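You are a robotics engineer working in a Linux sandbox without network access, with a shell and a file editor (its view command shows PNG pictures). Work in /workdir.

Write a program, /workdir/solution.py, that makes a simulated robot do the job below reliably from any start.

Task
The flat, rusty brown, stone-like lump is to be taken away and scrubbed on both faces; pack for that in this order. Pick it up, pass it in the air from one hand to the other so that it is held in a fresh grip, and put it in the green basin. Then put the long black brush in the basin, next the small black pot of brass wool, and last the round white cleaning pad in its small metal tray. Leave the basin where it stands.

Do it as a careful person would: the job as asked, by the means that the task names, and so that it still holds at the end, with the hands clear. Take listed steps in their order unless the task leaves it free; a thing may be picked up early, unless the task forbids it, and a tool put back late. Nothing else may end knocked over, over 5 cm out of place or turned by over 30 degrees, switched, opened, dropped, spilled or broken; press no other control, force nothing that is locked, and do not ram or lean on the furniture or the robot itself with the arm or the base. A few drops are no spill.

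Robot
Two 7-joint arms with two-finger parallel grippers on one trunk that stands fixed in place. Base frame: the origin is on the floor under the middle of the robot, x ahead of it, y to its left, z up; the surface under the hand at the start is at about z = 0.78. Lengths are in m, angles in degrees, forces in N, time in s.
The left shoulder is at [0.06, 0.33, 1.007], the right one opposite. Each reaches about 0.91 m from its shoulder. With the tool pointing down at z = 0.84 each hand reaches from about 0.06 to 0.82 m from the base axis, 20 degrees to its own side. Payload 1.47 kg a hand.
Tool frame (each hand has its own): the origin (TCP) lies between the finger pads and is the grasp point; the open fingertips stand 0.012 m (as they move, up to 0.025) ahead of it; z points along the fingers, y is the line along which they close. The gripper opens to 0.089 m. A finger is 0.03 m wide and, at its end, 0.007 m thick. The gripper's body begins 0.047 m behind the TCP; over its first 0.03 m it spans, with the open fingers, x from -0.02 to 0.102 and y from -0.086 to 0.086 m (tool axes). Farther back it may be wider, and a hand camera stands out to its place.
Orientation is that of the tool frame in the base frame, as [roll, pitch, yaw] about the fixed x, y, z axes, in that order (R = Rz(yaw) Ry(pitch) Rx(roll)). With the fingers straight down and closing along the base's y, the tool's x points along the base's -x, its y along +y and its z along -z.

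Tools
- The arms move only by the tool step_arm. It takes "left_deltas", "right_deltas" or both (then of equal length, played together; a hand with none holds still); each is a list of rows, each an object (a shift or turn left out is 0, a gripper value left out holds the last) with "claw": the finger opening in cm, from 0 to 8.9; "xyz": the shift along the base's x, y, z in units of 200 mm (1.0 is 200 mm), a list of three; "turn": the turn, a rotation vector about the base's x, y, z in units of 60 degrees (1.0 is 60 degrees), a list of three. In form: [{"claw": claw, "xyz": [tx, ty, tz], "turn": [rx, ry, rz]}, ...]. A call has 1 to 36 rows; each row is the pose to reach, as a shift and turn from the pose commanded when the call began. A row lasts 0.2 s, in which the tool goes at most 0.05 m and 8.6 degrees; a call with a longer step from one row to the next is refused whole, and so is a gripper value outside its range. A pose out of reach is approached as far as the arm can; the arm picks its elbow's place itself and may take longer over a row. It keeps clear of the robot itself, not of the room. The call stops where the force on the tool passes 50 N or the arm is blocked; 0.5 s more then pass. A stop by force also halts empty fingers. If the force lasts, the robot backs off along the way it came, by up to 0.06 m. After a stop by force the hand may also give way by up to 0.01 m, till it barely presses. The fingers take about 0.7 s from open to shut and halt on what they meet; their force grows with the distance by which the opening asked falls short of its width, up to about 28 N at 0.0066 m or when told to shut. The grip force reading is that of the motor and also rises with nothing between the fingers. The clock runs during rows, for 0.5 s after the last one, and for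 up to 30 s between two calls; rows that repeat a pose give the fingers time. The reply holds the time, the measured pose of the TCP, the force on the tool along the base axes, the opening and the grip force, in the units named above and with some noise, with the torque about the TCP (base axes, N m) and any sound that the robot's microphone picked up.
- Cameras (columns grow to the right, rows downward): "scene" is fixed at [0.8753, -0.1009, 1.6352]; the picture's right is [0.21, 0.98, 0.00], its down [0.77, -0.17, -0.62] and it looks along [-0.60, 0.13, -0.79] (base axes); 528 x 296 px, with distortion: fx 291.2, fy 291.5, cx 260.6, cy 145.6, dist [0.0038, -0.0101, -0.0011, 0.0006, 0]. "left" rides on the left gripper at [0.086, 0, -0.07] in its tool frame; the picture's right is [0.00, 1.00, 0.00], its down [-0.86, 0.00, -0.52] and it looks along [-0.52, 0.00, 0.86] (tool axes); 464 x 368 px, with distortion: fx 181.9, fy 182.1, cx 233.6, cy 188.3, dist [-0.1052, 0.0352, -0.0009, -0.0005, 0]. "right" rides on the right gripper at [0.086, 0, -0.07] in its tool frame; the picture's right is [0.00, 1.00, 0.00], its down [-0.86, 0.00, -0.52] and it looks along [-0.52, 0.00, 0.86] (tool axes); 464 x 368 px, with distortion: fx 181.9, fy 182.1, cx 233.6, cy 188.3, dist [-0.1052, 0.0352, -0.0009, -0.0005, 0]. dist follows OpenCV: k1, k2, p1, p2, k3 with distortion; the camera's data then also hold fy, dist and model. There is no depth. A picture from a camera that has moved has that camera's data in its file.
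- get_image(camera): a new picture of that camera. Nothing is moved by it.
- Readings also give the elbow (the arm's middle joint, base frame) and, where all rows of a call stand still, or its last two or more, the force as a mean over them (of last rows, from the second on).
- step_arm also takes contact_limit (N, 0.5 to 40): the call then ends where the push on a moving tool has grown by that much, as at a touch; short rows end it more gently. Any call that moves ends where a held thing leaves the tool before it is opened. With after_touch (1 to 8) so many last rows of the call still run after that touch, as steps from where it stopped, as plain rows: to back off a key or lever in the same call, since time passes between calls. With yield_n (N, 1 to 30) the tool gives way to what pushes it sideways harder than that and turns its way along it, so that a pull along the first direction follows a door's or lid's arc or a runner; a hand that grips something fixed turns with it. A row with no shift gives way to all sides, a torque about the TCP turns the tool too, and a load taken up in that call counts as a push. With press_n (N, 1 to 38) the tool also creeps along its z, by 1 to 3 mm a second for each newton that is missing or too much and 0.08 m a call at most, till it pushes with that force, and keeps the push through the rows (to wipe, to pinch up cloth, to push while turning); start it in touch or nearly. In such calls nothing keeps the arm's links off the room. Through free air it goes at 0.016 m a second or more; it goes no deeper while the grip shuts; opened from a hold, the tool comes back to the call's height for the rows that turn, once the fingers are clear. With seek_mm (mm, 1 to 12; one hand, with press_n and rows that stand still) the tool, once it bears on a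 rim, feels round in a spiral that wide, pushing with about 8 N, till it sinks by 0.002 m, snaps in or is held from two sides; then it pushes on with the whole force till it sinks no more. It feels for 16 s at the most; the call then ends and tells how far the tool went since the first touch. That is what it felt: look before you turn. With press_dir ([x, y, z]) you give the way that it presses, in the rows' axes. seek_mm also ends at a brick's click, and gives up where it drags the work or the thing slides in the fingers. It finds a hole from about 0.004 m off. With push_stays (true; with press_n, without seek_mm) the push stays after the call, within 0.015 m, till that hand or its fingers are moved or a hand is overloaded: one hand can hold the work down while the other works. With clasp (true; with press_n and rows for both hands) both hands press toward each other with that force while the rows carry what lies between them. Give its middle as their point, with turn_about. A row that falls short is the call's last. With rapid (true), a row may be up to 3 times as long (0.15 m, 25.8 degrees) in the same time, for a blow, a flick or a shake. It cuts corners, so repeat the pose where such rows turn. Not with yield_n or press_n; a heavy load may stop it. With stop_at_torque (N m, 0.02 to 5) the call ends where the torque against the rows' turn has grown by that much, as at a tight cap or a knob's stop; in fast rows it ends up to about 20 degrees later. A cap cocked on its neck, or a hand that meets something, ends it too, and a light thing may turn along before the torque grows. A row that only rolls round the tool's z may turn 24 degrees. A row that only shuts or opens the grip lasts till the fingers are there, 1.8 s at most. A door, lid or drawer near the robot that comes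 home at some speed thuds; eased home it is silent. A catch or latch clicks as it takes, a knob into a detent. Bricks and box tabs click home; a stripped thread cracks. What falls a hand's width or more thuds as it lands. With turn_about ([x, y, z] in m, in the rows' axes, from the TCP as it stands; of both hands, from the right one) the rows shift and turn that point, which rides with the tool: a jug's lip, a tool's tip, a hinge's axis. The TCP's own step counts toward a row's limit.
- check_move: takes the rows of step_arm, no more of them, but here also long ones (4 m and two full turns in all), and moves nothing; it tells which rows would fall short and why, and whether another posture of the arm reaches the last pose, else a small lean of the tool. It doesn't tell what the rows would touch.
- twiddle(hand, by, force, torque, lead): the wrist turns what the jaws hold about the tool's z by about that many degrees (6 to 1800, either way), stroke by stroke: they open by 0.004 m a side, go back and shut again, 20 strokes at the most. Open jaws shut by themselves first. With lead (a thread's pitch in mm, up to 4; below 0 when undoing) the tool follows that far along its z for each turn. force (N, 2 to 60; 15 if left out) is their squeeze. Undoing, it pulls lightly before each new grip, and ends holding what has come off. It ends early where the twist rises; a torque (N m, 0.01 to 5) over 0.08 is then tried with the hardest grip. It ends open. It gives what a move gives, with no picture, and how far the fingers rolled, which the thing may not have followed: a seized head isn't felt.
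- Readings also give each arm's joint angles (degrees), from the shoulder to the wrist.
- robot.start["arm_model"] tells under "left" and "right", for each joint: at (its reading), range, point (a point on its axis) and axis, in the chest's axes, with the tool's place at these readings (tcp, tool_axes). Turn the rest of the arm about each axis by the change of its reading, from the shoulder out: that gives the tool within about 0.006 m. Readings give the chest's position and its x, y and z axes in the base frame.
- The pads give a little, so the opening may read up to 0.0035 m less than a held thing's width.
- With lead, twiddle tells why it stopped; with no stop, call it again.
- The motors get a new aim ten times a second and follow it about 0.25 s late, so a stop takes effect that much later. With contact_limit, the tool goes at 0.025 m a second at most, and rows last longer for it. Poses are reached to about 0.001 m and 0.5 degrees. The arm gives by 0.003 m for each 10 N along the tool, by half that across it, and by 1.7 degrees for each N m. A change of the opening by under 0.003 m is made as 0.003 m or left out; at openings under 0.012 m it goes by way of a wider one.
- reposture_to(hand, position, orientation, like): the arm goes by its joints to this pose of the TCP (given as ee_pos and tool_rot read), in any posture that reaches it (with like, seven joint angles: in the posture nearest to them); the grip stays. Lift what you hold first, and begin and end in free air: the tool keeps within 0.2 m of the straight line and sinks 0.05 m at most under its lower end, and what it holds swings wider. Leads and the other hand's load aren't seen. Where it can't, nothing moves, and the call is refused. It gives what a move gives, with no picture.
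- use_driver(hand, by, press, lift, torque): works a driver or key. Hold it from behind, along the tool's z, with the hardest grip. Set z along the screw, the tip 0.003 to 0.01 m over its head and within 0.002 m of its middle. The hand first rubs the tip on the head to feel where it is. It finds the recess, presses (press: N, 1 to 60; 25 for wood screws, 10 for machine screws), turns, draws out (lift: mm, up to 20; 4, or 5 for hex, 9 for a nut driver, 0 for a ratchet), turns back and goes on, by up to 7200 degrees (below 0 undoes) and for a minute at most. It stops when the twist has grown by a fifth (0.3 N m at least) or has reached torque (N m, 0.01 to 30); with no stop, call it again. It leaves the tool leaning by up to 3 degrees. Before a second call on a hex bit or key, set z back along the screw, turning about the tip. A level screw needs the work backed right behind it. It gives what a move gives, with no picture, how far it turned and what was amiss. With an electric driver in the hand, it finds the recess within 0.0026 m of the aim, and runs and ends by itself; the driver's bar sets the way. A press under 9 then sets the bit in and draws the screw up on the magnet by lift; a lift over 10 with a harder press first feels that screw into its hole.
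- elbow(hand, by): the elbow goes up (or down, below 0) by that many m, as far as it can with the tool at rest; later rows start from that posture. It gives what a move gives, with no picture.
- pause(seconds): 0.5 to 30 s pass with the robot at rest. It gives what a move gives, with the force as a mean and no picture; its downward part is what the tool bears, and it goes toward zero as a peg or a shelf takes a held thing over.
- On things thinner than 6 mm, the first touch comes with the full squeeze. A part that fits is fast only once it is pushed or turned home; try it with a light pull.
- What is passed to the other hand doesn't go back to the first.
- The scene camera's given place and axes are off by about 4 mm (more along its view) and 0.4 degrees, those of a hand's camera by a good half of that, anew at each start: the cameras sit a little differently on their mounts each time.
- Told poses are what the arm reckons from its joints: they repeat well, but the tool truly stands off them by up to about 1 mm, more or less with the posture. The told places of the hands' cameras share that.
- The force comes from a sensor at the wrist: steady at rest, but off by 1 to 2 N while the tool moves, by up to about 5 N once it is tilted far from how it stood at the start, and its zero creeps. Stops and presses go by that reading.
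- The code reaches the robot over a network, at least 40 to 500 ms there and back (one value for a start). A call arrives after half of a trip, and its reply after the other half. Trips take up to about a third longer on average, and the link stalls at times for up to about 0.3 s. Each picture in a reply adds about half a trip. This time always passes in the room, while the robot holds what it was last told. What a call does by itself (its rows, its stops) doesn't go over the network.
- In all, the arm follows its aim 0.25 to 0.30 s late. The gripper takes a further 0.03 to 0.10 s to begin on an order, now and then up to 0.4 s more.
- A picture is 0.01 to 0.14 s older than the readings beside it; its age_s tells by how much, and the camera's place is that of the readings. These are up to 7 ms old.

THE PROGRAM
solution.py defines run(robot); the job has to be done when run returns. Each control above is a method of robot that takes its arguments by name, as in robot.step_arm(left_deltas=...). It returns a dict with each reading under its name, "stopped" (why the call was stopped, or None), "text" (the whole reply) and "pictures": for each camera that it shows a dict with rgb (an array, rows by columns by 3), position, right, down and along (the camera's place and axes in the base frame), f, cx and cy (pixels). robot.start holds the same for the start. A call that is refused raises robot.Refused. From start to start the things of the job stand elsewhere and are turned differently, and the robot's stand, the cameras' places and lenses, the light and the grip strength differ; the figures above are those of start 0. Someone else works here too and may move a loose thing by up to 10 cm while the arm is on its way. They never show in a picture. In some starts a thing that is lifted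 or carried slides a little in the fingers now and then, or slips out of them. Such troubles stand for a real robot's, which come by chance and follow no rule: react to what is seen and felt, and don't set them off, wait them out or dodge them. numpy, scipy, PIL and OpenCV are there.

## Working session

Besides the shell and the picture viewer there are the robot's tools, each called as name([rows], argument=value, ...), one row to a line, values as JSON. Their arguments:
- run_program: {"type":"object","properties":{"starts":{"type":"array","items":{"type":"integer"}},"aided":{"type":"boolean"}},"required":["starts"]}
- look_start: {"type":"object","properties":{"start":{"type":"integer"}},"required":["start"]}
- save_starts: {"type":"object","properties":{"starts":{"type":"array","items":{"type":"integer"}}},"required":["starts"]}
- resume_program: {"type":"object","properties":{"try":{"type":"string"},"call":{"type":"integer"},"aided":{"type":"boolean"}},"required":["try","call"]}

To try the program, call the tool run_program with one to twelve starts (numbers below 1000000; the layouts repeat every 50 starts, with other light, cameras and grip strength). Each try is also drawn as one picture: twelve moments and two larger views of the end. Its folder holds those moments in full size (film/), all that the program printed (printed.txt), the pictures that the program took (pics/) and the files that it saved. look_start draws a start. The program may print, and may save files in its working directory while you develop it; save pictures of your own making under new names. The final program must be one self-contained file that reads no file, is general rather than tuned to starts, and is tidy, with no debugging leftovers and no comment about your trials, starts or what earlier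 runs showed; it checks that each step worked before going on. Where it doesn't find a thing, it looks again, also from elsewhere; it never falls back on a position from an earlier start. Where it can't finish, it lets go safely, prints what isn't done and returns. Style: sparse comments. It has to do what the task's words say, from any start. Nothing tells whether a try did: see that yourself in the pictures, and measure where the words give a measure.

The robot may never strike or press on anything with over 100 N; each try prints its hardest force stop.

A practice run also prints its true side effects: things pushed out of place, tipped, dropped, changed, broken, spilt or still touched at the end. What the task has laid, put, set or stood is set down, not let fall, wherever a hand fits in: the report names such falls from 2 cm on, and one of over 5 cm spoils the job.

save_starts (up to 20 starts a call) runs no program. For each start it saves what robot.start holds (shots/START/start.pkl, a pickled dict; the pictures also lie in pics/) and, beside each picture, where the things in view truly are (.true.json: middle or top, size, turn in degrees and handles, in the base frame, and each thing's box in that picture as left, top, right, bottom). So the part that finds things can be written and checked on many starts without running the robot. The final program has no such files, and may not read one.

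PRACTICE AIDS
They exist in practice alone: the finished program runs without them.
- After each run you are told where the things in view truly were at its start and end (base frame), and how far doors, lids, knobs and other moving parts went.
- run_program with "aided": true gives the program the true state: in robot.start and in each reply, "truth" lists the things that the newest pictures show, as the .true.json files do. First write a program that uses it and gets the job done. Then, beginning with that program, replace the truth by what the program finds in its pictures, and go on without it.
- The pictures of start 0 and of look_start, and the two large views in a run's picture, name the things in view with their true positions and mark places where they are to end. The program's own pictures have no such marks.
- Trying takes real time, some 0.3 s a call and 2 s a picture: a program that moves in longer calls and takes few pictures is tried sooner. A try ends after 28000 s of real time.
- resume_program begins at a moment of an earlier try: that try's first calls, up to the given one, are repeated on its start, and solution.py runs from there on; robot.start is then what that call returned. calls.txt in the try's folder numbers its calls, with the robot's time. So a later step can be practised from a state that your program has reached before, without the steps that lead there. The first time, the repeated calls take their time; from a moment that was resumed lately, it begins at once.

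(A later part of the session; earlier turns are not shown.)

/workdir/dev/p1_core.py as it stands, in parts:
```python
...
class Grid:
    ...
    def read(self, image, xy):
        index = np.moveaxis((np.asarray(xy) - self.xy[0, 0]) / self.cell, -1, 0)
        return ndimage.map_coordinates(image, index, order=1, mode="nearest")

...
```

```bash
cd /workdir/dev; cat p2_vision.py
```

```text
# ---------------------------------------------------------------- the things

@dataclass
class Find:
    score: float
    xy: np.ndarray
    angle: float = 0.0
    flipped: bool = False


@dataclass
class Hold:
    """A way to grip from above. The nudge, made just before closing, turns a straight side flush with a finger."""
    xy: np.ndarray
    yaw: float
    cost: float = 0.0
    nudge: np.ndarray = None


def greenness(red):
    return ramp(red, -0.2, -0.5)


def rustiness(view):
    """How well each pixel fits the lump's colour; the basin throws green light on what lies in it."""
    _, red, blue = view.smooth_tones()
    rust = ramp(red, 0.05, 0.13) * ramp(red, 0.6, 0.45) * ramp(blue, -0.3, -0.2)
    return np.where(view.in_basin, ramp(red, -0.35, -0.15), rust).astype(np.float32)


def find_basin(view, near, half):
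    """The middle of the green rim; the score is the share of the rim that is seen."""
    radius, band = RIM_RADIUS, 0.012
    grid = Grid(near, half + radius + band, 0.002)
    _, red, _, seen = view.colours(at_height(grid.xy, RIM_TOP - 0.004))
    green = (greenness(red) - 0.5) * seen
    score = grid.mean(green, radius, radius - band) - grid.mean(green, radius + band, radius)
    score[np.abs(grid.xy - near).max(axis=-1) > half] = 0
    index = np.unravel_index(score.argmax(), score.shape)
    return Find(float(score[index]), grid.xy[index])


def clutter(view, grid, ignored=()):
    """The cells where something other than bare bench or basin shows, and the cells that are in sight."""
    bright, red, blue = view.smooth_tones()
    off_colour = np.hypot(red, 0.7 * blue)
    plain = (off_colour < 0.04) & (view.clear > 0) & ~view.in_basin
    level = np.median(bright[plain]) if plain.any() else np.median(bright)
    bare = (off_colour < 0.07) & (bright > level - 0.6) | view.in_basin & (greenness(red) > 0.5)
    clear = view.clear.copy()
    for part in ignored:
        clear[view.cover(part)] = 0
    points = at_height(grid.xy, TABLE + 0.01)
    taken = view.sample(1 - bare.astype(np.float32), points) > 0.5
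    return ndimage.binary_opening(taken, np.ones((2, 2))), view.sample(clear, points) > 0.99


class Ground:
    """The room that is left between the things on the bench or in the basin."""

    def __init__(self, grid, taken):
        self.grid = grid
        self.room = np.ones(taken.shape)
        if taken.any():
            self.room = (ndimage.distance_transform_edt(~taken) - ndimage.distance_transform_edt(taken)) * grid.cell

    def clearance(self, points):
        low = points[..., 2] < TABLE + 0.036
        return np.where(low, self.grid.read(self.room, points[..., :2]), 1).min(axis=-1)


class Thing:
    """Sizes are in m; spot is the place meant for it in the basin, tips the height of the fingertips in a grip."""

    touch, sure = 4.0, 0.6
    spot_angle = None
    viewpoints = [0.66, 0.06], [0.42, -0.2], [0.8, 0.15], None, [0.65, -0.25], [0.4, 0.3]

    def footprint(self, find, grown=0.0):
        return find.xy + circle(self.radius + grown)

    def body(self, find, level, grown=0.0):
        return prism(self.footprint(find, grown), level, level + self.height)

    def holds(self, find):
        return [Hold(find.xy, yaw) for yaw in range(-180, 180, 10)]

    def tip_height(self, find):
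        return self.tips


class Lump(Thing):
    name = "rusty lump"
    height, width, opening, touch = 0.024, 0.081, OPEN, 12.0
    widths = 0.076, 0.0865
    viewpoints = None, [0.38, -0.2], [0.6, 0.0], [0.55, -0.35], [0.35, 0.1]
    spot = 0.05 * heading(PASSING)
    OUTLINE = np.array([(-40.4, -19.4), (-44.5, 7), (-20.2, 34.6), (25.1, 29.7),
                        (44.5, -3.7), (33, -25.5), (20.6, -38.7)]) / 1000
    WIDEST = 0.0065
    CORNERS = np.vstack([at_height(OUTLINE * 0.87, 0.012), at_height(OUTLINE, WIDEST),
                         at_height(OUTLINE * 0.65, -0.012)])
    # Where jaws hold it in balance: the bearing of a straight side, the shift along that side, and a cost.
    SIDES = (139.3, 0.003, 0.0), (28.5, -0.007, 1.2)

    def frame(self, find, level):
        flip = np.diag([1, -1, -1] if find.flipped else [1, 1, 1])
        return at_height(find.xy, level + self.height / 2), about(UP, find.angle) @ flip

    def corners(self, centre, axes):
        return self.CORNERS @ axes.T + centre

    def footprint(self, find, grown=0.0):
        outline = self.OUTLINE * (1 + grown / 0.037) * [1, -1 if find.flipped else 1]
        edges = np.linspace(outline, np.roll(outline, -1, axis=0), 4, endpoint=False).reshape(-1, 2)
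        return find.xy + edges @ spin(find.angle).T

    def holds(self, find):
        centre, axes = self.frame(find, TABLE)
        options = []
        for side, shift, cost in self.SIDES:
            span = self.OUTLINE @ heading(side)
            middle = heading(side) * (span.max() + span.min()) / 2 + heading(side - 90) * shift
            normal = (axes @ np.r_[heading(side), 0])[:2]
            options += [Hold((centre + axes @ np.r_[middle, 0])[:2], bearing(normal) + turn, cost, -0.004 * normal)
                        for turn in (-90, 90)]
        return options

    def tip_height(self, find):
        return 0.0005 if find.flipped else 0.004

    def find(self, view, near, half):
        grid = Grid(near, half + 0.06, 0.003)
        rust = view.sample(rustiness(view) * view.clear, at_height(grid.xy, TABLE + 0.018))
        score = grid.mean(rust, 0.036) - grid.mean(rust, 0.065, 0.052)
        peaks = grid.peaks(score, 0.06, 0.4, most=2)
        match = Silhouettes([view]) if peaks else None
        return [self.fit_lying(match, grid.xy[index]) for _, index in peaks]

    def fit_lying(self, match, xy):
        def corners(x, flipped):
            return self.corners(*self.frame(Find(0, xy + x[:2] / 1000, x[2], flipped), TABLE))

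        def refine(x, flipped):
            fit = optimize.minimize(lambda y: -match.rust_within(corners(y, flipped)), x, method="Nelder-Mead",
                                    options={"initial_simplex": x + np.vstack([np.zeros(3), np.diag([2, 2, 5])]),
                                             "xatol": 0.1, "fatol": 1})
            return fit.fun, fit.x, flipped

        trials = [(np.array([0.0, 0.0, angle]), flipped) for angle in range(0, 360, 30) for flipped in (False, True)]
        _, x, flipped = min((refine(*trial) for trial in trials), key=lambda fit: fit[0])
        return Find(match.agreement(corners(x, flipped)), xy + x[:2] / 1000, x[2], flipped)

    def fit_held(self, views, centre, axes, tool):
        """Corrects its place in a hand with these axes, where it can slide and swing between the pads."""
        match = Silhouettes(views)
        spread = np.array([10, 1.5, 6, 2, 25, 2.0])
        area = match.area_of(self.corners(centre, axes))

        def frame(x):
            return centre + tool @ x[:3] / 1000, Rotation.from_rotvec(tool @ x[3:], degrees=True).as_matrix() @ axes

        def misfit(x):
            return 0.002 * np.sum((x / spread) ** 2) - match.rust_within(self.corners(*frame(x))) / area

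        fits = [optimize.minimize(misfit, [0, 0, 0, 0, swing, 0], method="Powell", options={"xtol": 0.01})
                for swing in (0, -30, 30)]
        best = frame(min(fits, key=lambda fit: fit.fun).x)
        return *best, match.agreement(self.corners(*best))


class Silhouettes:
    """Compares the outline of a convex body with the rust-coloured pixels of some views."""

    def __init__(self, views):
        self.views = views
        self.rust = [rustiness(view) for view in views]
        self.sums = [np.cumsum((2 * rust - 1) * view.clear, axis=1) for rust, view in zip(self.rust, views)]

    def rust_within(self, points):
        """Rusty pixels less other ones inside the outline, summed along its edge by Green's theorem."""
        total = 0.0
        for view, sums in zip(self.views, self.sums):
            hull = cv2.convexHull(view.project(points).astype(np.float32))[:, 0]
            sides = np.roll(hull, -1, axis=0) - hull
            edge = hull[:, None] + sides[:, None] * np.linspace(0.025, 0.975, 20, dtype=np.float32)[:, None]
            values = cv2.remap(sums, edge[..., 0] - 0.5, edge[..., 1], cv2.INTER_LINEAR, None, cv2.BORDER_REPLICATE)
            total += float(values.mean(axis=1) @ sides[:, 1])
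        return total

    def area_of(self, points):
        return max(1.0, sum(float(view.clear[view.cover(points)].sum()) for view in self.views))

    def agreement(self, points):
        around = points + 0.3 * (points - points.mean(axis=0))
        shared = union = 0.0
        for view, rust in zip(self.views, self.rust):
            inside, near = view.cover(points), view.cover(around)
            shared += (rust * view.clear)[inside].sum()
            union += view.clear[inside].sum() + (rust * view.clear)[near & ~inside].sum()
        return float(shared / max(union, 1.0))


class Brush(Thing):
    name = "black brush"
    height, width, opening, tips = 0.018, 0.012, 0.028, 0.0012
    widths = 0.004, 0.02
    spot, spot_angle = np.array([0.055, 0.0]), 91.0

    def footprint(self, find, grown=0.0):
        along = np.linspace(-0.075 - grown, 0.075 + grown, 16)
        return find.xy + box(along, [-0.006 - grown, 0.006 + grown], [0])[:, :2] @ spin(find.angle).T

    def holds(self, find):
        return [Hold(find.xy + offset * heading(find.angle), find.angle + side, 14 * abs(offset))
                for offset in (0.012, 0.0, -0.012, -0.024, -0.036) for side in (0, 180)]

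    def find(self, view, near, half):
        return []


class Pot(Thing):
    name = "pot of brass wool"
    radius, height, width, opening, tips = 0.034, 0.03, 0.0675, 0.086, 0.013
    widths = 0.062, 0.072
    spot = np.array([0.0, 0.047])

    def find(self, view, near, half):
        return []


class Pad(Thing):
    name = "cleaning pad"
    radius, height, width, opening, tips = 0.028, 0.013, 0.0555, 0.07, 0.002
    widths = 0.05, 0.06
    spot = np.array([-0.066, 0.014])

    def find(self, view, near, half):
        return []
```

```bash
cd /workdir/dev; cat p3_motion.py; cat wrap.py; cat build.py; cat rec.py; cat common.py
```

```text
# ---------------------------------------------------------------- moving

class Failure(Exception):
    """A step that could not be done."""


class Dropped(Failure):
    """The held thing has left the fingers."""


@dataclass
class Load:
    """What a hand holds: its body in the tool frame, and the pose and place at which it was taken."""
    thing: Thing
    width: float
    body: np.ndarray
    pose: np.ndarray
    find: Find


def eased(count):
    """Shares of the way for rows that start and stop softly, none longer than 1 / count."""
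    rows = np.arange(1, int(np.ceil(count)) + 4)
    steps = np.minimum(np.minimum(rows / 2, (rows[::-1] - 0.5) / 2.5), 1)
    return np.r_[np.cumsum(steps) / steps.sum(), 1]


class Hand:
    FOLDED, STRETCHED = 0.13, 0.635

    def __init__(self, rig, side):
        self.rig, self.side = rig, side
        self.outward = 1 if side == "left" else -1
        self.shoulder = np.array([0.06, 0.33 * self.outward, 1.007])
        self.yaw = 0.0
        self.load = None
        first = View(rig.reading["pictures"][side], hidden=own_hand(self.pose, OPEN))
        self.tint = first.tint
        self.offset = camera_offset([(first, self.pose)])

    @property
    def pose(self):
        reading = self.rig.reading
        axes = Rotation.from_euler("xyz", reading[self.side + "_tool_rot"], degrees=True).as_matrix()
        return pose_of(reading[self.side + "_ee_pos"], axes, self.yaw)

    @property
    def width(self):
        return self.rig.reading[self.side + "_gripper_width"]

    def facing(self, xy):
        return bearing(xy[:2] - self.shoulder[:2])

    def stretch(self, pose):
        """Distance from the shoulder to the wrist joint."""
        along = axes_of(pose)[:, 2]
        arm = pose[:3] - 0.269 * along - self.shoulder
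        return np.hypot(np.linalg.norm(arm - (arm @ along) * along) - 0.076, arm @ along)

    def reaches(self, pose):
        return self.FOLDED <= self.stretch(pose) <= self.STRETCHED

    def within_reach(self, pose):
        outward = np.r_[heading(self.facing(pose)), 0] * (0.005 if self.stretch(pose) < self.FOLDED else -0.005)
        nearby = (shifted(pose, k * outward) for k in range(60))
        return next((option for option in nearby if self.reaches(option)), pose)

    def rows(self, poses):
        start = self.pose
        turns = Rotation.from_matrix([axes_of(pose) @ axes_of(start).T for pose in poses]).as_rotvec(degrees=True)
        return [{"xyz": ((pose[:3] - start[:3]) / 0.2).tolist(), "turn": (turn / 60).tolist()}
                for pose, turn in zip(poses, turns)]

    def step(self, rows, **options):
        self.rig.reading = self.rig.robot.step_arm(**{self.side + "_deltas": rows}, **options)
        return self.rig.reading["stopped"]

    def move(self, goal, touch=None):
        """Goes straight to a pose. Returns whether it got there without meeting anything."""
        for _ in range(4):
            stopped = self.glide(goal, touch)
            self.check_load()
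            if not stopped or "left the tool" not in stopped:
                return not stopped
        return False

    def glide(self, goal, touch):
        change = goal - self.pose
        stride, swing = (0.005, 2.0) if touch else (0.025, 5.0) if self.load else (0.04, 6.0)
        count = max(np.linalg.norm(change[:3]) / stride, (np.hypot(change[3], change[4]) + abs(change[5])) / swing)
        parts = max(1, int(np.ceil(count / 24)))
        for left in range(parts, 0, -1):
            start = self.pose
            poses = start + np.outer(eased(count / parts), (goal - start) / left)
            stopped = self.step(self.rows(poses), **({"contact_limit": touch} if touch else {}))
            self.yaw = start[5] + (poses[-1][5] - start[5]) / (2 if stopped else 1)
            if stopped:
                return stopped
        return None

    def go(self, goal):
        """A move through free air."""
        if not self.move(goal) or np.linalg.norm(self.pose[:3] - goal[:3]) > 0.02:
            raise Failure(f"the {self.side} hand could not get to {np.round(goal[:3], 2).tolist()}")

    def rise(self):
        height = SAFE_HEIGHT + (0.03 if self.load and isinstance(self.load.thing, Lump) else 0)
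        if self.pose[2] < height - 0.005:
            self.go(self.within_reach(raised(self.pose, height)))

    def travel(self, goal):
        self.rise()
        self.go(self.within_reach(goal))

    def check_load(self):
        if self.load and self.width < 0.4 * self.load.width:
            name, self.load = self.load.thing.name, None
            raise Dropped(f"the {name} slipped from the {self.side} hand")

    def open_to(self, opening):
        self.load = None
        if abs(self.width - opening) > 0.0015:
            self.step([{"claw": round(100 * min(opening, OPEN), 2)}])

    def slip_out(self, way):
        """Opens the leaning jaws while the lower fingertip glides out along the floor from under the load."""
        start, axes = self.pose, axes_of(self.pose)
        lower = -np.sign(axes[2, 1])
        openings = np.linspace(self.width, 0.08, 18)
        tips = np.array([axes @ [0, lower * opening / 2, tip_reach(opening)] for opening in openings])
        path = np.outer(np.linspace(0, 1, len(openings)) ** 1.3, way) - (tips - tips[0])
        rows = self.rows([shifted(start, shift) for shift in path])
        self.load = None
        self.step([{**row, "claw": round(100 * opening, 2)} for row, opening in zip(rows[1:], openings[1:])])

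    def squeeze(self, least, most):
        self.step([{"claw": 0}])
        self.step([{}])
        return least < self.width < most

    def look(self, hidden=(), basin=None):
        picture = self.rig.robot.get_image(camera=self.side)["pictures"][self.side]
        hidden = [*own_hand(self.pose, self.width), *hidden]
        return View(picture, axes_of(self.pose) @ self.offset, self.tint, hidden, basin)

    def look_down(self):
        return self.look([placed(self.load.body * 1.25, self.pose)] if self.load else [], self.rig.basin)

    def resting_pose(self):
        point = np.array([0.32, 0.47 * self.outward, 1.1])
        return make_pose(point, self.facing(point))

    def park(self):
        if np.linalg.norm(self.pose[:3] - self.resting_pose()[:3]) > 0.02:
            self.travel(self.resting_pose())

    def unfold(self):
        """Takes a posture with the elbow up and every joint near the middle of its range."""
        for point in ([0.32, 0.47, 1.1], [0.4, 0.28, 1.1], [0.45, 0.4, 1.15]):
            point = np.array(point) * [1, self.outward, 1]
            yaw = self.facing(point)
            try:
                self.rig.reading = self.rig.robot.reposture_to(
                    hand=self.side, position=point.tolist(), orientation=[180.0, 0.0, float(yaw)],
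                    like=[float(-self.outward * yaw), -30.0, 0.0, 125.0, 0.0, 85.0, 0.0])
            except self.rig.robot.Refused:
                continue
            self.yaw = yaw
            return
        raise Failure(f"the {self.side} arm could not take its working posture")


# ================= development wrapper =================
import sys as _sys, pickle as _pickle, traceback as _tb, time as _time
_run = run
_REC = []; _TRUTH = {}; _LAST = {}
_NAMES = {'Lump': 'rusty scrap iron lump', 'Brush': 'flux brush', 'Pot': 'brass wool tip cleaner', 'Pad': 'alcohol pad'}
def _r(x, n=3): return np.round(np.asarray(x, float), n).tolist()
class _Proxy:
    def __init__(s, robot): s.r = robot; s.start = robot.start; s.Refused = robot.Refused; s.n = 0; s.t = 0
    def __getattr__(s, name):
        def call(**k):
            s.n += 1
            r = getattr(s.r, name)(**k)
            s.t = r.get('time', s.t)
            _LAST['now'] = {t['name']: t for t in r.get('truth', []) if 'centre' in t}
            if name == 'get_image':
                _LAST['pic'] = r['pictures'][k['camera']]; _LAST['cam'] = k['camera']
                _LAST['truth'] = {t['name']: t for t in r.get('truth', []) if 'centre' in t}
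                _TRUTH.update(_LAST['truth'])
            return r
        return call
def _wrap(cls, name, after=None, before=None):
    f = getattr(cls, name)
    def g(*a, **k):
        if before: before(*a, **k)
        r = f(*a, **k)
        if after: after(r, *a, **k)
        return r
    setattr(cls, name, g)
def _caller(skip=()):
    return [f.name for f in _tb.extract_stack() if f.name not in ('g', '_caller', '_seen', '<lambda>', 'look', 'scene', 'look_down')][-1]
def _seen(view, obj, *a):
    view.id = len(_REC); view.truth = _LAST['truth']; job = _LAST['job']
    _REC.append(dict(view=dict(view.__dict__, rgb=view.rgb.astype('u1'), clear=view.clear.astype('u1')), cam=_LAST['cam'], by=_caller(), thing=type(job.to_do[0]).__name__ if job.to_do else None,
                     known=dict(_TRUTH), left=job.left.pose, right=job.right.pose, widths=(job.left.width, job.right.width), basin=job.basin, call=job.robot.n))
    print(f'  pic {view.id} {_LAST["cam"]} {_REC[-1]["by"]} call {job.robot.n}')
def _moved(r, h, goal, touch=None):
    R = h.rig.reading; e = h.pose - goal; x = ''
    t = h.rig.to_do and _LAST.get('now', {}).get(_NAMES[type(h.rig.to_do[0]).__name__])
    if t and np.linalg.norm(t['centre']-h.pose[:3]) < 0.1: x = f"IN {_r(in_tool(np.array(t['centre']), h.pose)*1000,0)} tilt {t['tilt']} yaw {wrap(t['yaw']-h.pose[5]):.0f}"
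    print(f'  [{h.rig.robot.n} {R["time"]:.0f}s] {h.side[0]} {_r(goal[:3])} {_r(goal[3:],0)} {"T" if touch else ""} err {_r(e[:3]*1000,1)} {np.abs(e[3:]).max():.1f} w {h.width} q {_r(R[h.side+"_joint angles"],0)} F {R[h.side+"_contact_force"]} {x} {(r or "")[:70]}')
def _found(r, thing, view, near, half):
    t = view.truth.get(_NAMES[type(thing).__name__])
    for f in r[:3]:
        print(f'  find {thing.name} pic {view.id} score {f.score:.2f} {_r(f.xy)} ang {f.angle:.0f} flip {f.flipped}', t and f'ERR {_r((f.xy-t["centre"][:2])*1000,1)} yaw {wrap(f.angle-t["yaw"]):.1f} tilt {t["tilt"]}')
    if not r: print(f'  find {thing.name} pic {view.id} none', t and t['centre'])
def _true_find(thing, view, near, half):
    t = view.truth.get(_NAMES[type(thing).__name__])
    if not t or np.abs(np.array(t['centre'][:2]) - near).max() > half: return []
    return [Find(1.0, np.array(t['centre'][:2]), t['yaw'] if isinstance(thing, Brush) else 0.0)]
def run(robot):
    out = _sys.stdout; _sys.stdout = open('log.txt', 'w'); t0 = _time.process_time()
    for cls in (Lump, Brush, Pot, Pad):
        if cls.__name__ in _USE_TRUTH: cls.find = _true_find
        _wrap(cls, 'find', _found)
    _wrap(Job, '__init__', lambda r, job, robot: (_LAST.update(job=job), print('offsets', _r(job.left.offset*1000,1), _r(job.right.offset*1000,1), 'tints', _r(job.left.tint), _r(job.right.tint), _r(job.scene_tint))))
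    _wrap(Hand, 'look', _seen); _wrap(Job, 'scene', _seen); _wrap(Hand, 'glide', _moved)
    _wrap(Hand, 'squeeze', lambda r, h, *t: print('  squeeze', h.side, h.width, h.rig.reading[h.side+'_gripper_force'], h.rig.reading[h.side+'_contact_force'], r))
    _wrap(Hand, 'unfold', lambda r, h: print('  unfold', h.side, _r(h.pose), h.rig.reading[h.side+'_joint angles']))
    _wrap(Job, 'plan_grip', lambda r, *a: print('  grip', r and (r.hand.side, _r(r.pose[:3]), _r(r.pose[3:],0))))
    _wrap(Job, 'plan_place', lambda r, job, hand, ground, *a: print('  place', _r(r[0][:3]), _r(r[0][3:],0), 'rel', _r(r[1]-job.basin), 'room', _r(ground.clearance(np.vstack([placed(hand.load.body, r[0]), placed(finger_points(min(OPEN,hand.load.width+RELEASE)), r[0])])))))
    _wrap(Job, 'study_basin', lambda r, job, *a: print('  basin', _r(job.basin), 'basin' in _TRUTH and _r((job.basin-_TRUTH['basin']['centre'][:2])*1000,1), 'taken cm2', job.contents.sum()*0.04))
    _wrap(Hand, 'slip_out', lambda r, h, way: _moved(h.rig.reading['stopped'], h, h.pose))
    def held(r, lump, views, centre, axes, tool):
        t = views[-1].truth.get(_NAMES['Lump'])
        print('  held: shift', _r((r[0]-centre)@tool*1000,1), 'turn', _r(Rotation.from_matrix(r[1]@axes.T).as_rotvec(degrees=True)@tool,1), 'agree %.2f' % r[2], t and ('ERR', _r((r[0]-t['centre'])@tool*1000,1), t['tilt'], round(np.degrees(np.arccos(r[1][2,2])))))
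    _wrap(Lump, 'fit_held', held)
    for name in ('pack', 'pick', 'close_on', 'pass_over', 'put_in_basin', 'lay_in_basin', 'bring_nearer', 'after_drop', 'give_up'):
        _wrap(Job, name, before=lambda job, *a, name=name: print(name.upper(), job.to_do and job.to_do[0].name))
    try: _run(_Proxy(robot))
    except Exception: _tb.print_exc(file=_sys.stdout)
    finally:
        _pickle.dump(_REC, open('rec.pkl', 'wb')); print('cpu %.0f s' % (_time.process_time()-t0), 'pics', len(_REC), 'calls', _LAST['job'].robot.n)
        _sys.stdout.close(); _sys.stdout = out
        L = open('log.txt').read().splitlines()
        print('\n'.join(l[:200] for l in L[1:] if l[0] != ' ' and not l.split()[0].isupper())[-600:])
import sys
s=''.join(open(f'/workdir/dev/{p}.py').read() for p in ('p1_core','p2_vision','p3_motion','p4_job'))
open('/workdir/dev/prog.py','w').write(s)
if 'final' not in sys.argv: s+=open('/workdir/dev/wrap.py').read()+f'_USE_TRUTH = {sys.argv[1:]}\n'
open('/workdir/solution.py','w').write(s)
from common import *; import prog; from prog import *
def recs(run):
    out=[]
    for r in pickle.load(open(f'/workdir/runs/{run}/rec.pkl','rb')):
        v=View.__new__(View); v.__dict__.update(r['view']); v.rgb=v.rgb.astype('f4'); v.clear=v.clear.astype('f4'); v.meta=r; v.run=run; out.append(v)
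    return out
def show(run,ids,cols=3,path='/workdir/view/a.png'):
    V=recs(run); sheet([V[i].rgb.astype('u1') for i in ids],cols,path,[f"{i} {V[i].meta['cam']} {V[i].meta['by']}" for i in ids])
if __name__=='__main__':
    import sys; show(sys.argv[1],[int(a) for a in sys.argv[2:]])
import pickle, json, numpy as np, cv2, glob, os
def load(s):
    return pickle.load(open(f'/workdir/shots/{s}/start.pkl','rb'))
def truth(s):
    T={}
    for c in ('scene','left','right'):
        for t in json.load(open(f'/workdir/shots/{s}/pics/000_{c}.true.json'))['things']:
            if 'centre' in t: T.setdefault(t['name'],t)
    return T
def sheet(imgs, cols, path, labels=None):
    h=max(i.shape[0] for i in imgs); w=max(i.shape[1] for i in imgs)
    rows=(len(imgs)+cols-1)//cols
    S=np.zeros((rows*h,cols*w,3),np.uint8)
    for k,i in enumerate(imgs):
        if i.ndim==2: i=np.dstack([i]*3)
        i=np.ascontiguousarray(i).copy()
        if labels: cv2.putText(i,str(labels[k]),(3,14),cv2.FONT_HERSHEY_SIMPLEX,0.5,(255,255,0),1)
        S[k//cols*h:k//cols*h+i.shape[0],k%cols*w:k%cols*w+i.shape[1]]=i
    cv2.imwrite(path,S[:,:,::-1])
def project(cam,P):
    d=np.asarray(P,float)-np.asarray(cam['position'])
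    z=d@np.asarray(cam['along']); zz=np.maximum(z,1e-4)
    x=d@np.asarray(cam['right'])/zz; y=d@np.asarray(cam['down'])/zz
    k1,k2,p1,p2,k3=cam['dist']; r2=x*x+y*y; g=1+r2*(k1+r2*(k2+r2*k3))
    u=cam['f']*(x*g+2*p1*x*y+p2*(r2+2*x*x))+cam['cx']; v=cam['fy']*(y*g+p1*(r2+2*y*y)+2*p2*x*y)+cam['cy']
    bad=(z<0.01)|(r2>4)
    return np.where(bad,-99,u),np.where(bad,-99,v)
def rays(cam,uv):
    K=np.array([[cam['f'],0,cam['cx']],[0,cam['fy'],cam['cy']],[0,0,1.]])
    n=cv2.undistortPointsIter(np.asarray(uv,float).reshape(-1,1,2),K,np.asarray(cam['dist'],float),None,None,(3,40,1e-9)).reshape(-1,2)
    return n[:,:1]*np.asarray(cam['right'])+n[:,1:]*np.asarray(cam['down'])+np.asarray(cam['along'])
def tri(cams,uvs):
    A=np.zeros((3,3));b=np.zeros(3)
    for c,uv in zip(cams,uvs):
        d=rays(c,[uv])[0]; d/=np.linalg.norm(d); M=np.eye(3)-np.outer(d,d); A+=M; b+=M@c['position']
    return np.linalg.solve(A,b)
def ortho(cam,c,half,z,res,yaw=0):
    g=np.arange(-half,half,res)+res/2
    A,Bb=np.meshgrid(g,g,indexing='ij'); a=np.radians(yaw)
    P=np.stack([c[0]+A*np.cos(a)-Bb*np.sin(a),c[1]+A*np.sin(a)+Bb*np.cos(a),np.full_like(A,z)],-1)
    u,v=project(cam,P)
    return cv2.remap(cam['rgb'],u.astype('f4'),v.astype('f4'),cv2.INTER_CUBIC)
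def pk(path):
    return list(pickle.load(open(path,'rb'))['pictures'].values())[0]
```

```bash
cd /workdir/dev; cat p4_job.py
```

```text
# ---------------------------------------------------------------- the job

@dataclass
class Grip:
    hand: Hand
    pose: np.ndarray
    find: Find
    hold: Hold


class Job:
    def __init__(self, robot):
        self.robot, self.reading = robot, robot.start
        self.left, self.right = Hand(self, "left"), Hand(self, "right")
        self.scene_tint = View(robot.start["pictures"]["scene"]).tint
        self.basin = None
        self.floor = Grid([0, 0], 0.13, 0.002)
        self.contents = np.zeros(self.floor.xy.shape[:2], bool)
        self.passed = False
        self.to_do = [Lump(), Brush(), Pot(), Pad()]

    def work(self):
        self.right.unfold()
        self.left.unfold()
        self.locate_basin()
        while self.to_do:
            self.pack(self.to_do[0])
            self.to_do.pop(0)
        self.left.park()
        self.right.park()

    def pack(self, thing):
        last_seen = None
        for _ in range(6):
            hand = self.pick(thing, last_seen)
            try:
                self.lift(hand)
                if isinstance(thing, Lump) and hand is self.right:
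                    last_seen = self.lay_in_basin(self.pass_over(thing))
                elif np.hypot(*hand.load.pose[3:5]) > 16:
                    last_seen = self.bring_nearer(hand)
                    continue
                else:
                    last_seen = self.put_in_basin(hand)
                if self.lies_in_basin(thing, last_seen):
                    return
            except Dropped as slip:
                print(f"{slip}; fetching it again")
                last_seen = self.after_drop()
        raise Failure(f"the {thing.name} would not stay in the hand")

    def use(self, hand):
        (self.right if hand is self.left else self.left).park()
        return hand

    def level(self, xy):
        return FLOOR if np.linalg.norm(xy - self.basin) < RIM_RADIUS else TABLE

    # -- looking

    def scene(self):
        return View(self.robot.get_image(camera="scene")["pictures"]["scene"], tint=self.scene_tint, basin=self.basin)

    def survey(self, xy, height=0.34):
        """A view from high up, with the camera looking down on this place."""
        hand = self.use(self.left if xy[1] > -0.05 else self.right)
        yaw = hand.facing(np.asarray(xy))
        pose = make_pose([*xy, TABLE + height], yaw, 22 * heading(yaw))
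        hand.travel(shifted(pose, -axes_of(pose) @ CAMERA))
        return hand.look_down()

    def locate_basin(self):
        views = (self.scene, lambda: self.survey([0.4, 0.12]), lambda: self.survey([0.45, -0.15]))
        for take in views:
            find = find_basin(take(), np.array([0.45, 0.0]), 0.35)
            if find.score > 0.3:
                self.basin = find.xy
                self.study_basin(self.use(self.left))
                return
        raise Failure("the green basin is not in sight")

    def study_basin(self, hand, yaw=None):
        """Looks into the basin from above, for its place and for what lies in it."""
        for _ in range(3):
            yaw = hand.facing(self.basin) if yaw is None else yaw
            pose = make_pose([*(self.basin - 0.02 * heading(yaw)), TABLE + 0.24], yaw)
            if hand.load:
                pose[3:5] = spin(yaw - hand.load.pose[5]) @ hand.load.pose[3:5]
            hand.travel(pose)
            view = hand.look_down()
            find = find_basin(view, self.basin, 0.13)
            if find.score < 0.3:
                find = find_basin(self.scene(), self.basin, 0.2)
            if find.score < 0.3:
                break
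            moved, self.basin = np.linalg.norm(find.xy - self.basin), find.xy
            if moved < 0.03:
                taken, seen = clutter(view, Grid(self.basin, 0.13, 0.002))
                self.contents = np.where(seen, taken, self.contents) & (self.floor.radii(0.13) < 0.115)
                return
        raise Failure("the green basin is not where it was")

    def sightings(self, thing, last_seen):
        """Places where the thing may be, likeliest first, from one viewpoint after the other."""
        if last_seen is not None:
            view = self.survey(last_seen, 0.3)
            yield from ((find, view) for find in thing.find(view, last_seen, 0.3) if find.score > 0.4)
        for least in (0.5, 0.2):
            for xy in thing.viewpoints:
                view = self.survey(xy) if xy else self.scene()
                finds = thing.find(view, np.array([0.58, -0.05]), 0.42)
                yield from ((find, view) for find in finds if find.score > least)

    def recognise(self, thing, view, near, half):
        finds = [find for find in thing.find(view, near, half) if find.score > thing.sure]
        return max(finds, key=lambda find: find.score, default=None)

    # -- picking

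    def hands_for(self, thing):
        if not isinstance(thing, Lump):
            return [(self.left, 0.0), (self.right, 0.25)]
        return [(self.left, 0.0), (self.right, 3.0)] if self.passed else [(self.right, 0.0)]

    def grip_pose(self, thing, find, xy, yaw, pitch):
        """The pose with the fingertips low beside the thing, leaning by pitch about the line along which they close."""
        pose = make_pose([0, 0, 0], yaw, pitch * heading(yaw))
        tip = tip_reach(thing.width)
        anchor = placed(np.array([-0.015 * np.clip(pitch / 45, -1, 1), 0, tip]), pose)
        lowest = placed(box([-0.015, 0.015], [0], [tip]), pose)[:, 2].min()
        return shifted(pose, [*(xy - anchor[:2]), self.level(find.xy) + thing.tip_height(find) - lowest])

    def plan_grip(self, thing, find, view, present=None):
        """The grip that is within reach, keeps clear of the basin and leaves the fingers most room."""
        level = self.level(find.xy)
        grid = Grid(find.xy, 0.16, 0.002)
        taken, seen = clutter(view, grid, [thing.body(find, level, 0.004)])
        ground = Ground(grid, taken & seen)
        shape = np.vstack([finger_points(thing.opening), body_points(thing.opening)])
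        options = []
        for hand, hand_cost in self.hands_for(thing):
            facing = hand.facing(find.xy)
            for hold in thing.holds(find):
                yaw = facing + wrap(hold.yaw - facing)
                cost = hand_cost + hold.cost + 0.1 * abs(yaw - facing) / 90 + 2 * ramp(abs(yaw - facing), 95, 165)
                if present:
                    cost += 0.15 * ramp(abs(yaw - present.pose[5]), 0, 20) + 0.5 * (hand is not present.hand)
                options += [(cost + 0.4 * (pitch != 0) + abs(pitch) / 30, hand, hold, yaw, pitch)
                            for pitch in (0, -8, 8, -15, 15, *range(20, 61, 5))]
        best, least = None, 12.0
        for cost, hand, hold, yaw, pitch in sorted(options, key=lambda option: option[0]):
            if cost >= least:
                break
            pose = self.grip_pose(thing, find, hold.xy, yaw, pitch)
            if not hand.reaches(pose):
                continue
            points = placed(shape, pose)
            gap = basin_gap(points, self.basin, level == FLOOR).min()
            column = np.linalg.norm(points[:, :2] - hand.shoulder[:2], axis=1).min()
            cost += 1.5 * ramp(ground.clearance(points), 0.008, -0.012) + 10 * ramp(gap, 0.005, -0.02)
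            cost += 3 * ramp(column, 0.11, 0.07)
            if cost < least:
                best, least = Grip(hand, pose, find, hold), cost
        return best

    def pick(self, thing, last_seen):
        tries = 0
        for find, view in self.sightings(thing, last_seen):
            grip = self.plan_grip(thing, find, view)
            while grip and tries < 14:
                tries += 1
                grip = self.look_closely(thing, grip)
                if grip and self.close_on(thing, grip):
                    return grip.hand
        raise Failure(f"the {thing.name} could not be " + ("picked up" if tries else "found"))

    def hover(self, grip):
        return grip.hand.within_reach(raised(backed(grip.pose, 0.1), SAFE_HEIGHT))

    def look_closely(self, thing, grip):
        """Hovers over the thing until the picture from there confirms the grip."""
        for _ in range(4):
            hand = self.use(grip.hand)
            hand.travel(self.hover(grip))
            view = hand.look_down()
            find = self.recognise(thing, view, grip.find.xy, 0.14)
            former, grip = grip, find and self.plan_grip(thing, find, view, grip)
            if not grip or (grip.hand is hand and np.linalg.norm(find.xy - former.find.xy) < 0.03):
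                break
        return grip

    def close_on(self, thing, grip):
        hand = self.use(grip.hand)
        hand.open_to(thing.opening)
        hand.travel(self.hover(grip))
        if not hand.move(shifted(grip.pose, 0.04 * UP), touch=5):
            return False
        find = self.recognise(thing, hand.look_down(), grip.find.xy, 0.03)
        if not find:
            return False
        turn = wrap(find.angle - grip.find.angle)
        if np.linalg.norm(find.xy - grip.find.xy) > 0.007 or abs(turn) > 8 or find.flipped != grip.find.flipped:
            return False
        pose = shifted(turned(grip.pose, turn, grip.find.xy), [*(find.xy - grip.find.xy), 0])
        hand.go(shifted(pose, 0.03 * UP))
        hand.move(pose, touch=4)
        if hand.pose[2] < pose[2] + 0.003:
            down = hand.pose
            if grip.hold.nudge is not None:
                hand.move(shifted(down, [*grip.hold.nudge, 0]))
            if hand.squeeze(*thing.widths):
                body = in_tool(thing.body(find, self.level(find.xy)), down)
                hand.load = Load(thing, hand.width, body, down, find)
                return True
        hand.open_to(thing.opening)
        hand.go(shifted(hand.pose, 0.03 * UP))
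        return False

    def lift(self, hand):
        hand.go(shifted(hand.pose, 0.03 * UP))
        hand.rise()

    def after_drop(self):
        """Opens the hand that lost its load, and tells where it was."""
        hand = min((self.left, self.right), key=lambda hand: hand.width)
        where = hand.pose[:2]
        self.reading = self.robot.pause(seconds=1.5)
        hand.open_to(OPEN)
        self.part_hands()
        return where

    # -- passing the lump

    def part_hands(self):
        """Draws the left hand back from where the two meet."""
        hand = self.left
        if np.hypot(*hand.pose[3:5]) > 65:
            hand.go(backed(hand.pose, 0.07))
            hand.rise()
            hand.go(make_pose(hand.pose[:3], hand.pose[5]))

    def taking_pose(self, lump, centre, axes, giver):
        """The pose with a finger on either face of the lump, from the side away from the giver's camera."""
        normal = axes[:, 2] * np.sign(-axes[:, 2] @ axes_of(giver)[:, 2])
        across = axes_of(giver)[:, 0]
        along = across - (across @ normal) * normal
        along /= np.linalg.norm(along)
        point = centre + (0.008 - tip_reach(lump.height)) * along
        return pose_of(point, np.column_stack([np.cross(-normal, along), -normal, along]))

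    def pass_over(self, lump):
        giver, taker = self.right, self.left
        load = giver.load
        centre, axes = lump.frame(load.find, self.level(load.find.xy))
        centre, axes = in_tool(centre, load.pose), axes_of(load.pose).T @ axes
        offer = make_pose([*(self.basin + [-0.02, -0.32]), TABLE + 0.17], PASSING, -15 * heading(PASSING))
        giver.travel(offer)
        frame = placed(centre, giver.pose), axes_of(giver.pose) @ axes
        goal = self.taking_pose(lump, *frame, giver.pose)
        taker.open_to(0.046)
        taker.travel(make_pose(backed(goal, 0.16)[:3] + 0.04 * UP, goal[5]))
        taker.go(backed(goal, 0.16))
        for _ in range(3):
            taker.go(backed(goal, 0.075))
            giver.check_load()
            views = [giver.look(), taker.look(finger_hulls(giver.pose, giver.width, 0.001))]
            *frame, agreement = lump.fit_held(views, *frame, axes_of(giver.pose))
            goal = self.taking_pose(lump, *frame, giver.pose)
            taker.go(backed(goal, 0.07))
            giver.check_load()
            if agreement > 0.7 and taker.move(goal, touch=3) and taker.squeeze(0.02, 0.029):
                break
            taker.open_to(0.046)
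            taker.go(backed(taker.pose, 0.04))
        else:
            giver.check_load()
            raise Failure("the left hand could not take hold of the lump")
        giver.check_load()
        taker.load = Load(lump, taker.width, in_tool(lump.corners(*frame), taker.pose), taker.pose, load.find)
        giver.open_to(OPEN)
        giver.go(backed(giver.pose, 0.06))
        taker.check_load()
        self.passed = True
        return self.use(taker)

    def lay_in_basin(self, hand):
        """Rests the lump's low edge on the basin's floor, then lets it down on its face."""
        load, way = hand.load, heading(PASSING)
        slanted = make_pose([0, 0, 0], PASSING + 90, 48 * way)
        body = placed(load.body, slanted)
        foot = body[body[:, 2].argmin()]
        reach = np.linalg.norm((body.mean(axis=0) - foot)[1:]) * 0.85
        hand.travel(make_pose([*(self.basin + 0.02 * way), hand.pose[2] + 0.02], hand.pose[5], hand.pose[3:5]))
        hand.go(shifted(slanted, [*(self.basin + 0.02 * way), TABLE + 0.2]))
        find = find_basin(hand.look_down(), self.basin, 0.13)
        print("  lay basin", find)
        place = self.basin + load.thing.spot
        aside = (body.mean(axis=0) - foot)[:2] @ heading(PASSING + 90) * heading(PASSING + 90)
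        pose = shifted(slanted, at_height(place + reach * way - aside, FLOOR) - foot)
        hand.go(raised(pose, TABLE + 0.17))
        hand.move(shifted(pose, -0.012 * UP), touch=5)
        hand.slip_out(np.r_[-0.06 * way, 0])
        hand.go(backed(hand.pose, 0.03))
        hand.rise()
        self.study_basin(hand)
        return place

    # -- putting down

    def plan_place(self, hand, ground, places, wish, in_basin):
        """The pose, at one of these places, where the load and the hand have most room for the least of wish's cost."""
        load, level = hand.load, FLOOR if in_basin else TABLE
        opening = min(OPEN, load.width + RELEASE)
        shape = np.vstack([finger_points(opening), body_points(opening)])
        facing = hand.facing(places.mean(axis=0))
        best, least = None, np.inf
        for yaw in facing + np.arange(-150, 151, 10):
            turn = yaw - load.pose[5]
            pose = make_pose([0, 0, 0], yaw, spin(turn) @ load.pose[3:5])
            body, tips = placed(load.body, pose), placed(finger_points(load.width), pose)
            shift = at_height(places - body[:, :2].mean(axis=0), level - min(body[:, 2].min(), tips[:, 2].min()))
            points = np.vstack([body, placed(shape, pose)]) + shift[:, None]
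            room = np.minimum(ground.clearance(points), basin_gap(points, self.basin, in_basin).min(axis=-1))
            cost = 12 * ramp(room, 0.009, -0.03) + 2 * ramp(abs(yaw - facing), 100, 165) + wish(load.find.angle + turn, yaw)
            for k in np.argsort(cost):
                if cost[k] >= least:
                    break
                if hand.reaches(shifted(pose, shift[k])):
                    best, least = (shifted(pose, shift[k]), places[k]), cost[k]
        if not best:
            raise Failure(f"there is no place for the {load.thing.name} within reach")
        return best

    def plan_in_basin(self, hand):
        thing = hand.load.thing
        places = Grid([0, 0], 0.076, 0.004).xy.reshape(-1, 2)
        places = places[np.linalg.norm(places, axis=1) < 0.077]

        def wish(angle, _):
            askew = 0 if thing.spot_angle is None else abs(wrap(2 * (angle - thing.spot_angle))) / 2
            return np.linalg.norm(places - thing.spot, axis=1) / 0.04 + askew / 30

        return self.plan_place(hand, Ground(Grid(self.basin, 0.13, 0.002), self.contents), self.basin + places, wish, True)

    def set_down(self, hand, pose):
        """Lowers the load till it touches and lets go, unless it touches too high up."""
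        load = hand.load
        hand.travel(raised(pose, max(SAFE_HEIGHT, min(hand.pose[2], TABLE + 0.18))))
        for _ in range(2):
            touched = not hand.move(shifted(pose, 0.045 * UP), touch=5) or \
                not hand.move(shifted(pose, -0.008 * UP), touch=load.thing.touch)
            if touched and hand.pose[2] < pose[2] + 0.016:
                hand.open_to(hand.width + RELEASE)
                hand.go(shifted(hand.pose, 0.04 * UP))
                hand.rise()
                return True
        hand.rise()
        return False

    def put_in_basin(self, hand):
        for _ in range(4):
            self.study_basin(hand, self.plan_in_basin(hand)[0][5])
            pose, place = self.plan_in_basin(hand)
            if self.set_down(hand, pose):
                self.study_basin(hand, pose[5])
                return place
        raise Failure(f"the {hand.load.thing.name} could not be set down in the basin")

    def lies_in_basin(self, thing, place):
        near = np.linalg.norm(self.basin + self.floor.xy - place, axis=-1) < 0.02
        return self.contents[near].mean() > 0.2

    def bring_nearer(self, hand):
        """Lays a thing that only a leaning hand could reach on a free part of the bench, for an upright grip."""
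        origin = hand.load.pose[:2]
        for _ in range(3):
            middle = np.array([0.56, origin[1] / 2 - 0.08])
            pose = turned(hand.load.pose, hand.facing(middle) - hand.load.pose[5], origin)
            hand.travel(make_pose([*(middle - 0.08 * heading(pose[5])), TABLE + 0.27], pose[5], pose[3:5]))
            view = hand.look_down()
            grid = Grid(middle, 0.36, 0.003)
            taken, seen = clutter(view, grid)
            places = Grid(middle, 0.24, 0.012).xy.reshape(-1, 2)
            places = places[[any(each.reaches(make_pose([*xy, TABLE + 0.14])) for each in (self.left, self.right))
                             and xy[0] > self.basin[0] - 0.05 for xy in places]]
            pose, place = self.plan_place(hand, Ground(grid, taken | ~seen), places,
                                          lambda _, yaw: np.linalg.norm(places - origin, axis=1), False)
            if self.set_down(hand, pose):
                return place
        raise Failure(f"the {hand.load.thing.name} could not be brought nearer")

    def give_up(self):
        for hand in (self.left, self.right):
            if hand.load:
                hand.travel(raised(hand.pose, hand.pose[2]))


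def run(robot):
    job = Job(robot)
    try:
        job.work()
        print("All four things are in the basin.")
    except (Failure, robot.Refused) as failure:
        print(f"Stopped: {failure}. Not in the basin: {', '.join(thing.name for thing in job.to_do) or 'nothing'}.")
        job.give_up()
```

```bash
cd /workdir/dev; python - <<'E'
s=open('p4_job.py').read()
s=s.replace("np.column_stack([np.cross(-normal, along), -normal, along])","np.column_stack([np.cross(normal, along), normal, along])")
open('p4_job.py','w').write(s)
E
python build.py Brush Pot Pad; ls /workdir/runs
```

```text
004_start0
005_start0
006_start0
007_start0
008_start0
009_start0
010_start0
010_start1
010_start2
010_start3
011_start3
012_start3
013_start3
014_start3
015_start3
```

run_program(starts=[3], aided=true)

```text
start 3: the program ran to its end; ended at 282 s after 128 calls; force stops 0; side effects: none; picture: runs/016_start3/film.png
truly, at the start (base frame, m): rusty scrap iron lump middle [0.295, -0.236, 0.792], turned 25.0 degrees; basin top [0.34, 0.13, 0.784], turned 90.0 degrees; flux brush middle [0.62, -0.015, 0.789], turned 94.0 degrees; brass wool tip cleaner middle [0.54, 0.13, 0.795], turned 90.0 degrees; alcohol pad middle [0.642, 0.141, 0.787], turned -15.0 degrees; basin middle [0.34, 0.13, 0.833], turned 90.0 degrees; soldering iron middle [0.573, 0.23, 0.825], turned -180.0 degrees; insulating tape middle [0.5, -0.165, 0.789], turned 90.0 degrees; lid middle [0.52, -0.07, 0.798], turned 90.0 degrees; solder reel middle [0.566, 0.028, 0.794], turned 70.0 degrees; rosin tin middle [0.52, -0.07, 0.79], turned 90.0 degrees; soldering iron stand middle [0.58, 0.23, 0.807], turned 90.0 degrees; soldering station middle [0.544, 0.38, 0.83], turned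 90.0 degrees; tube neck board middle [0.535, -0.281, 0.789], turned 90.0 degrees
truly, at the end (base frame, m): rusty scrap iron lump middle [0.344, 0.083, 0.796], turned -140.0 degrees; basin top [0.34, 0.13, 0.784], turned 90.0 degrees; flux brush middle [0.397, 0.133, 0.793], turned -86.0 degrees; brass wool tip cleaner middle [0.34, 0.178, 0.799], turned 74.0 degrees; alcohol pad middle [0.274, 0.143, 0.791], turned 30.0 degrees; cross screwdriver middle [0.23, -0.45, 0.795], turned 90.0 degrees; soldering station plug middle [0.52, 0.653, 0.88], turned 0.0 degrees; soldering station middle [0.544, 0.38, 0.83], turned 90.0 degrees; soldering station cord middle [0.514, 0.56, 0.794]; anode cap middle [0.545, -0.445, 0.787], turned 90.0 degrees; temperature dial middle [0.618, 0.398, 0.813], turned to 0.0 degrees (shut 0.0, open 270.0); tube neck board middle [0.535, -0.281, 0.789], turned 90.0 degrees; soldering station switch middle [0.611, 0.344, 0.814], turned to -12.0 degrees (shut -12.0, open 12.0); basin middle [0.34, 0.13, 0.833], turned 90.0 degrees
truly, parts that move: temperature dial turns from 0 (shut) to 270 (open) degrees: 0 at the start, 0 to 0 on the way, 0 at the end; soldering station switch turns from -12 (shut) to 12 (open) degrees: -12 at the start, -12 to -12 on the way, -12 at the end; lighter lever slides from 0 (shut) to 3 (open) mm: -0 at the start, -0 to -0 on the way, -0 at the end
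All four things are in the basin.
cpu 11 s pics 27 calls 128
```

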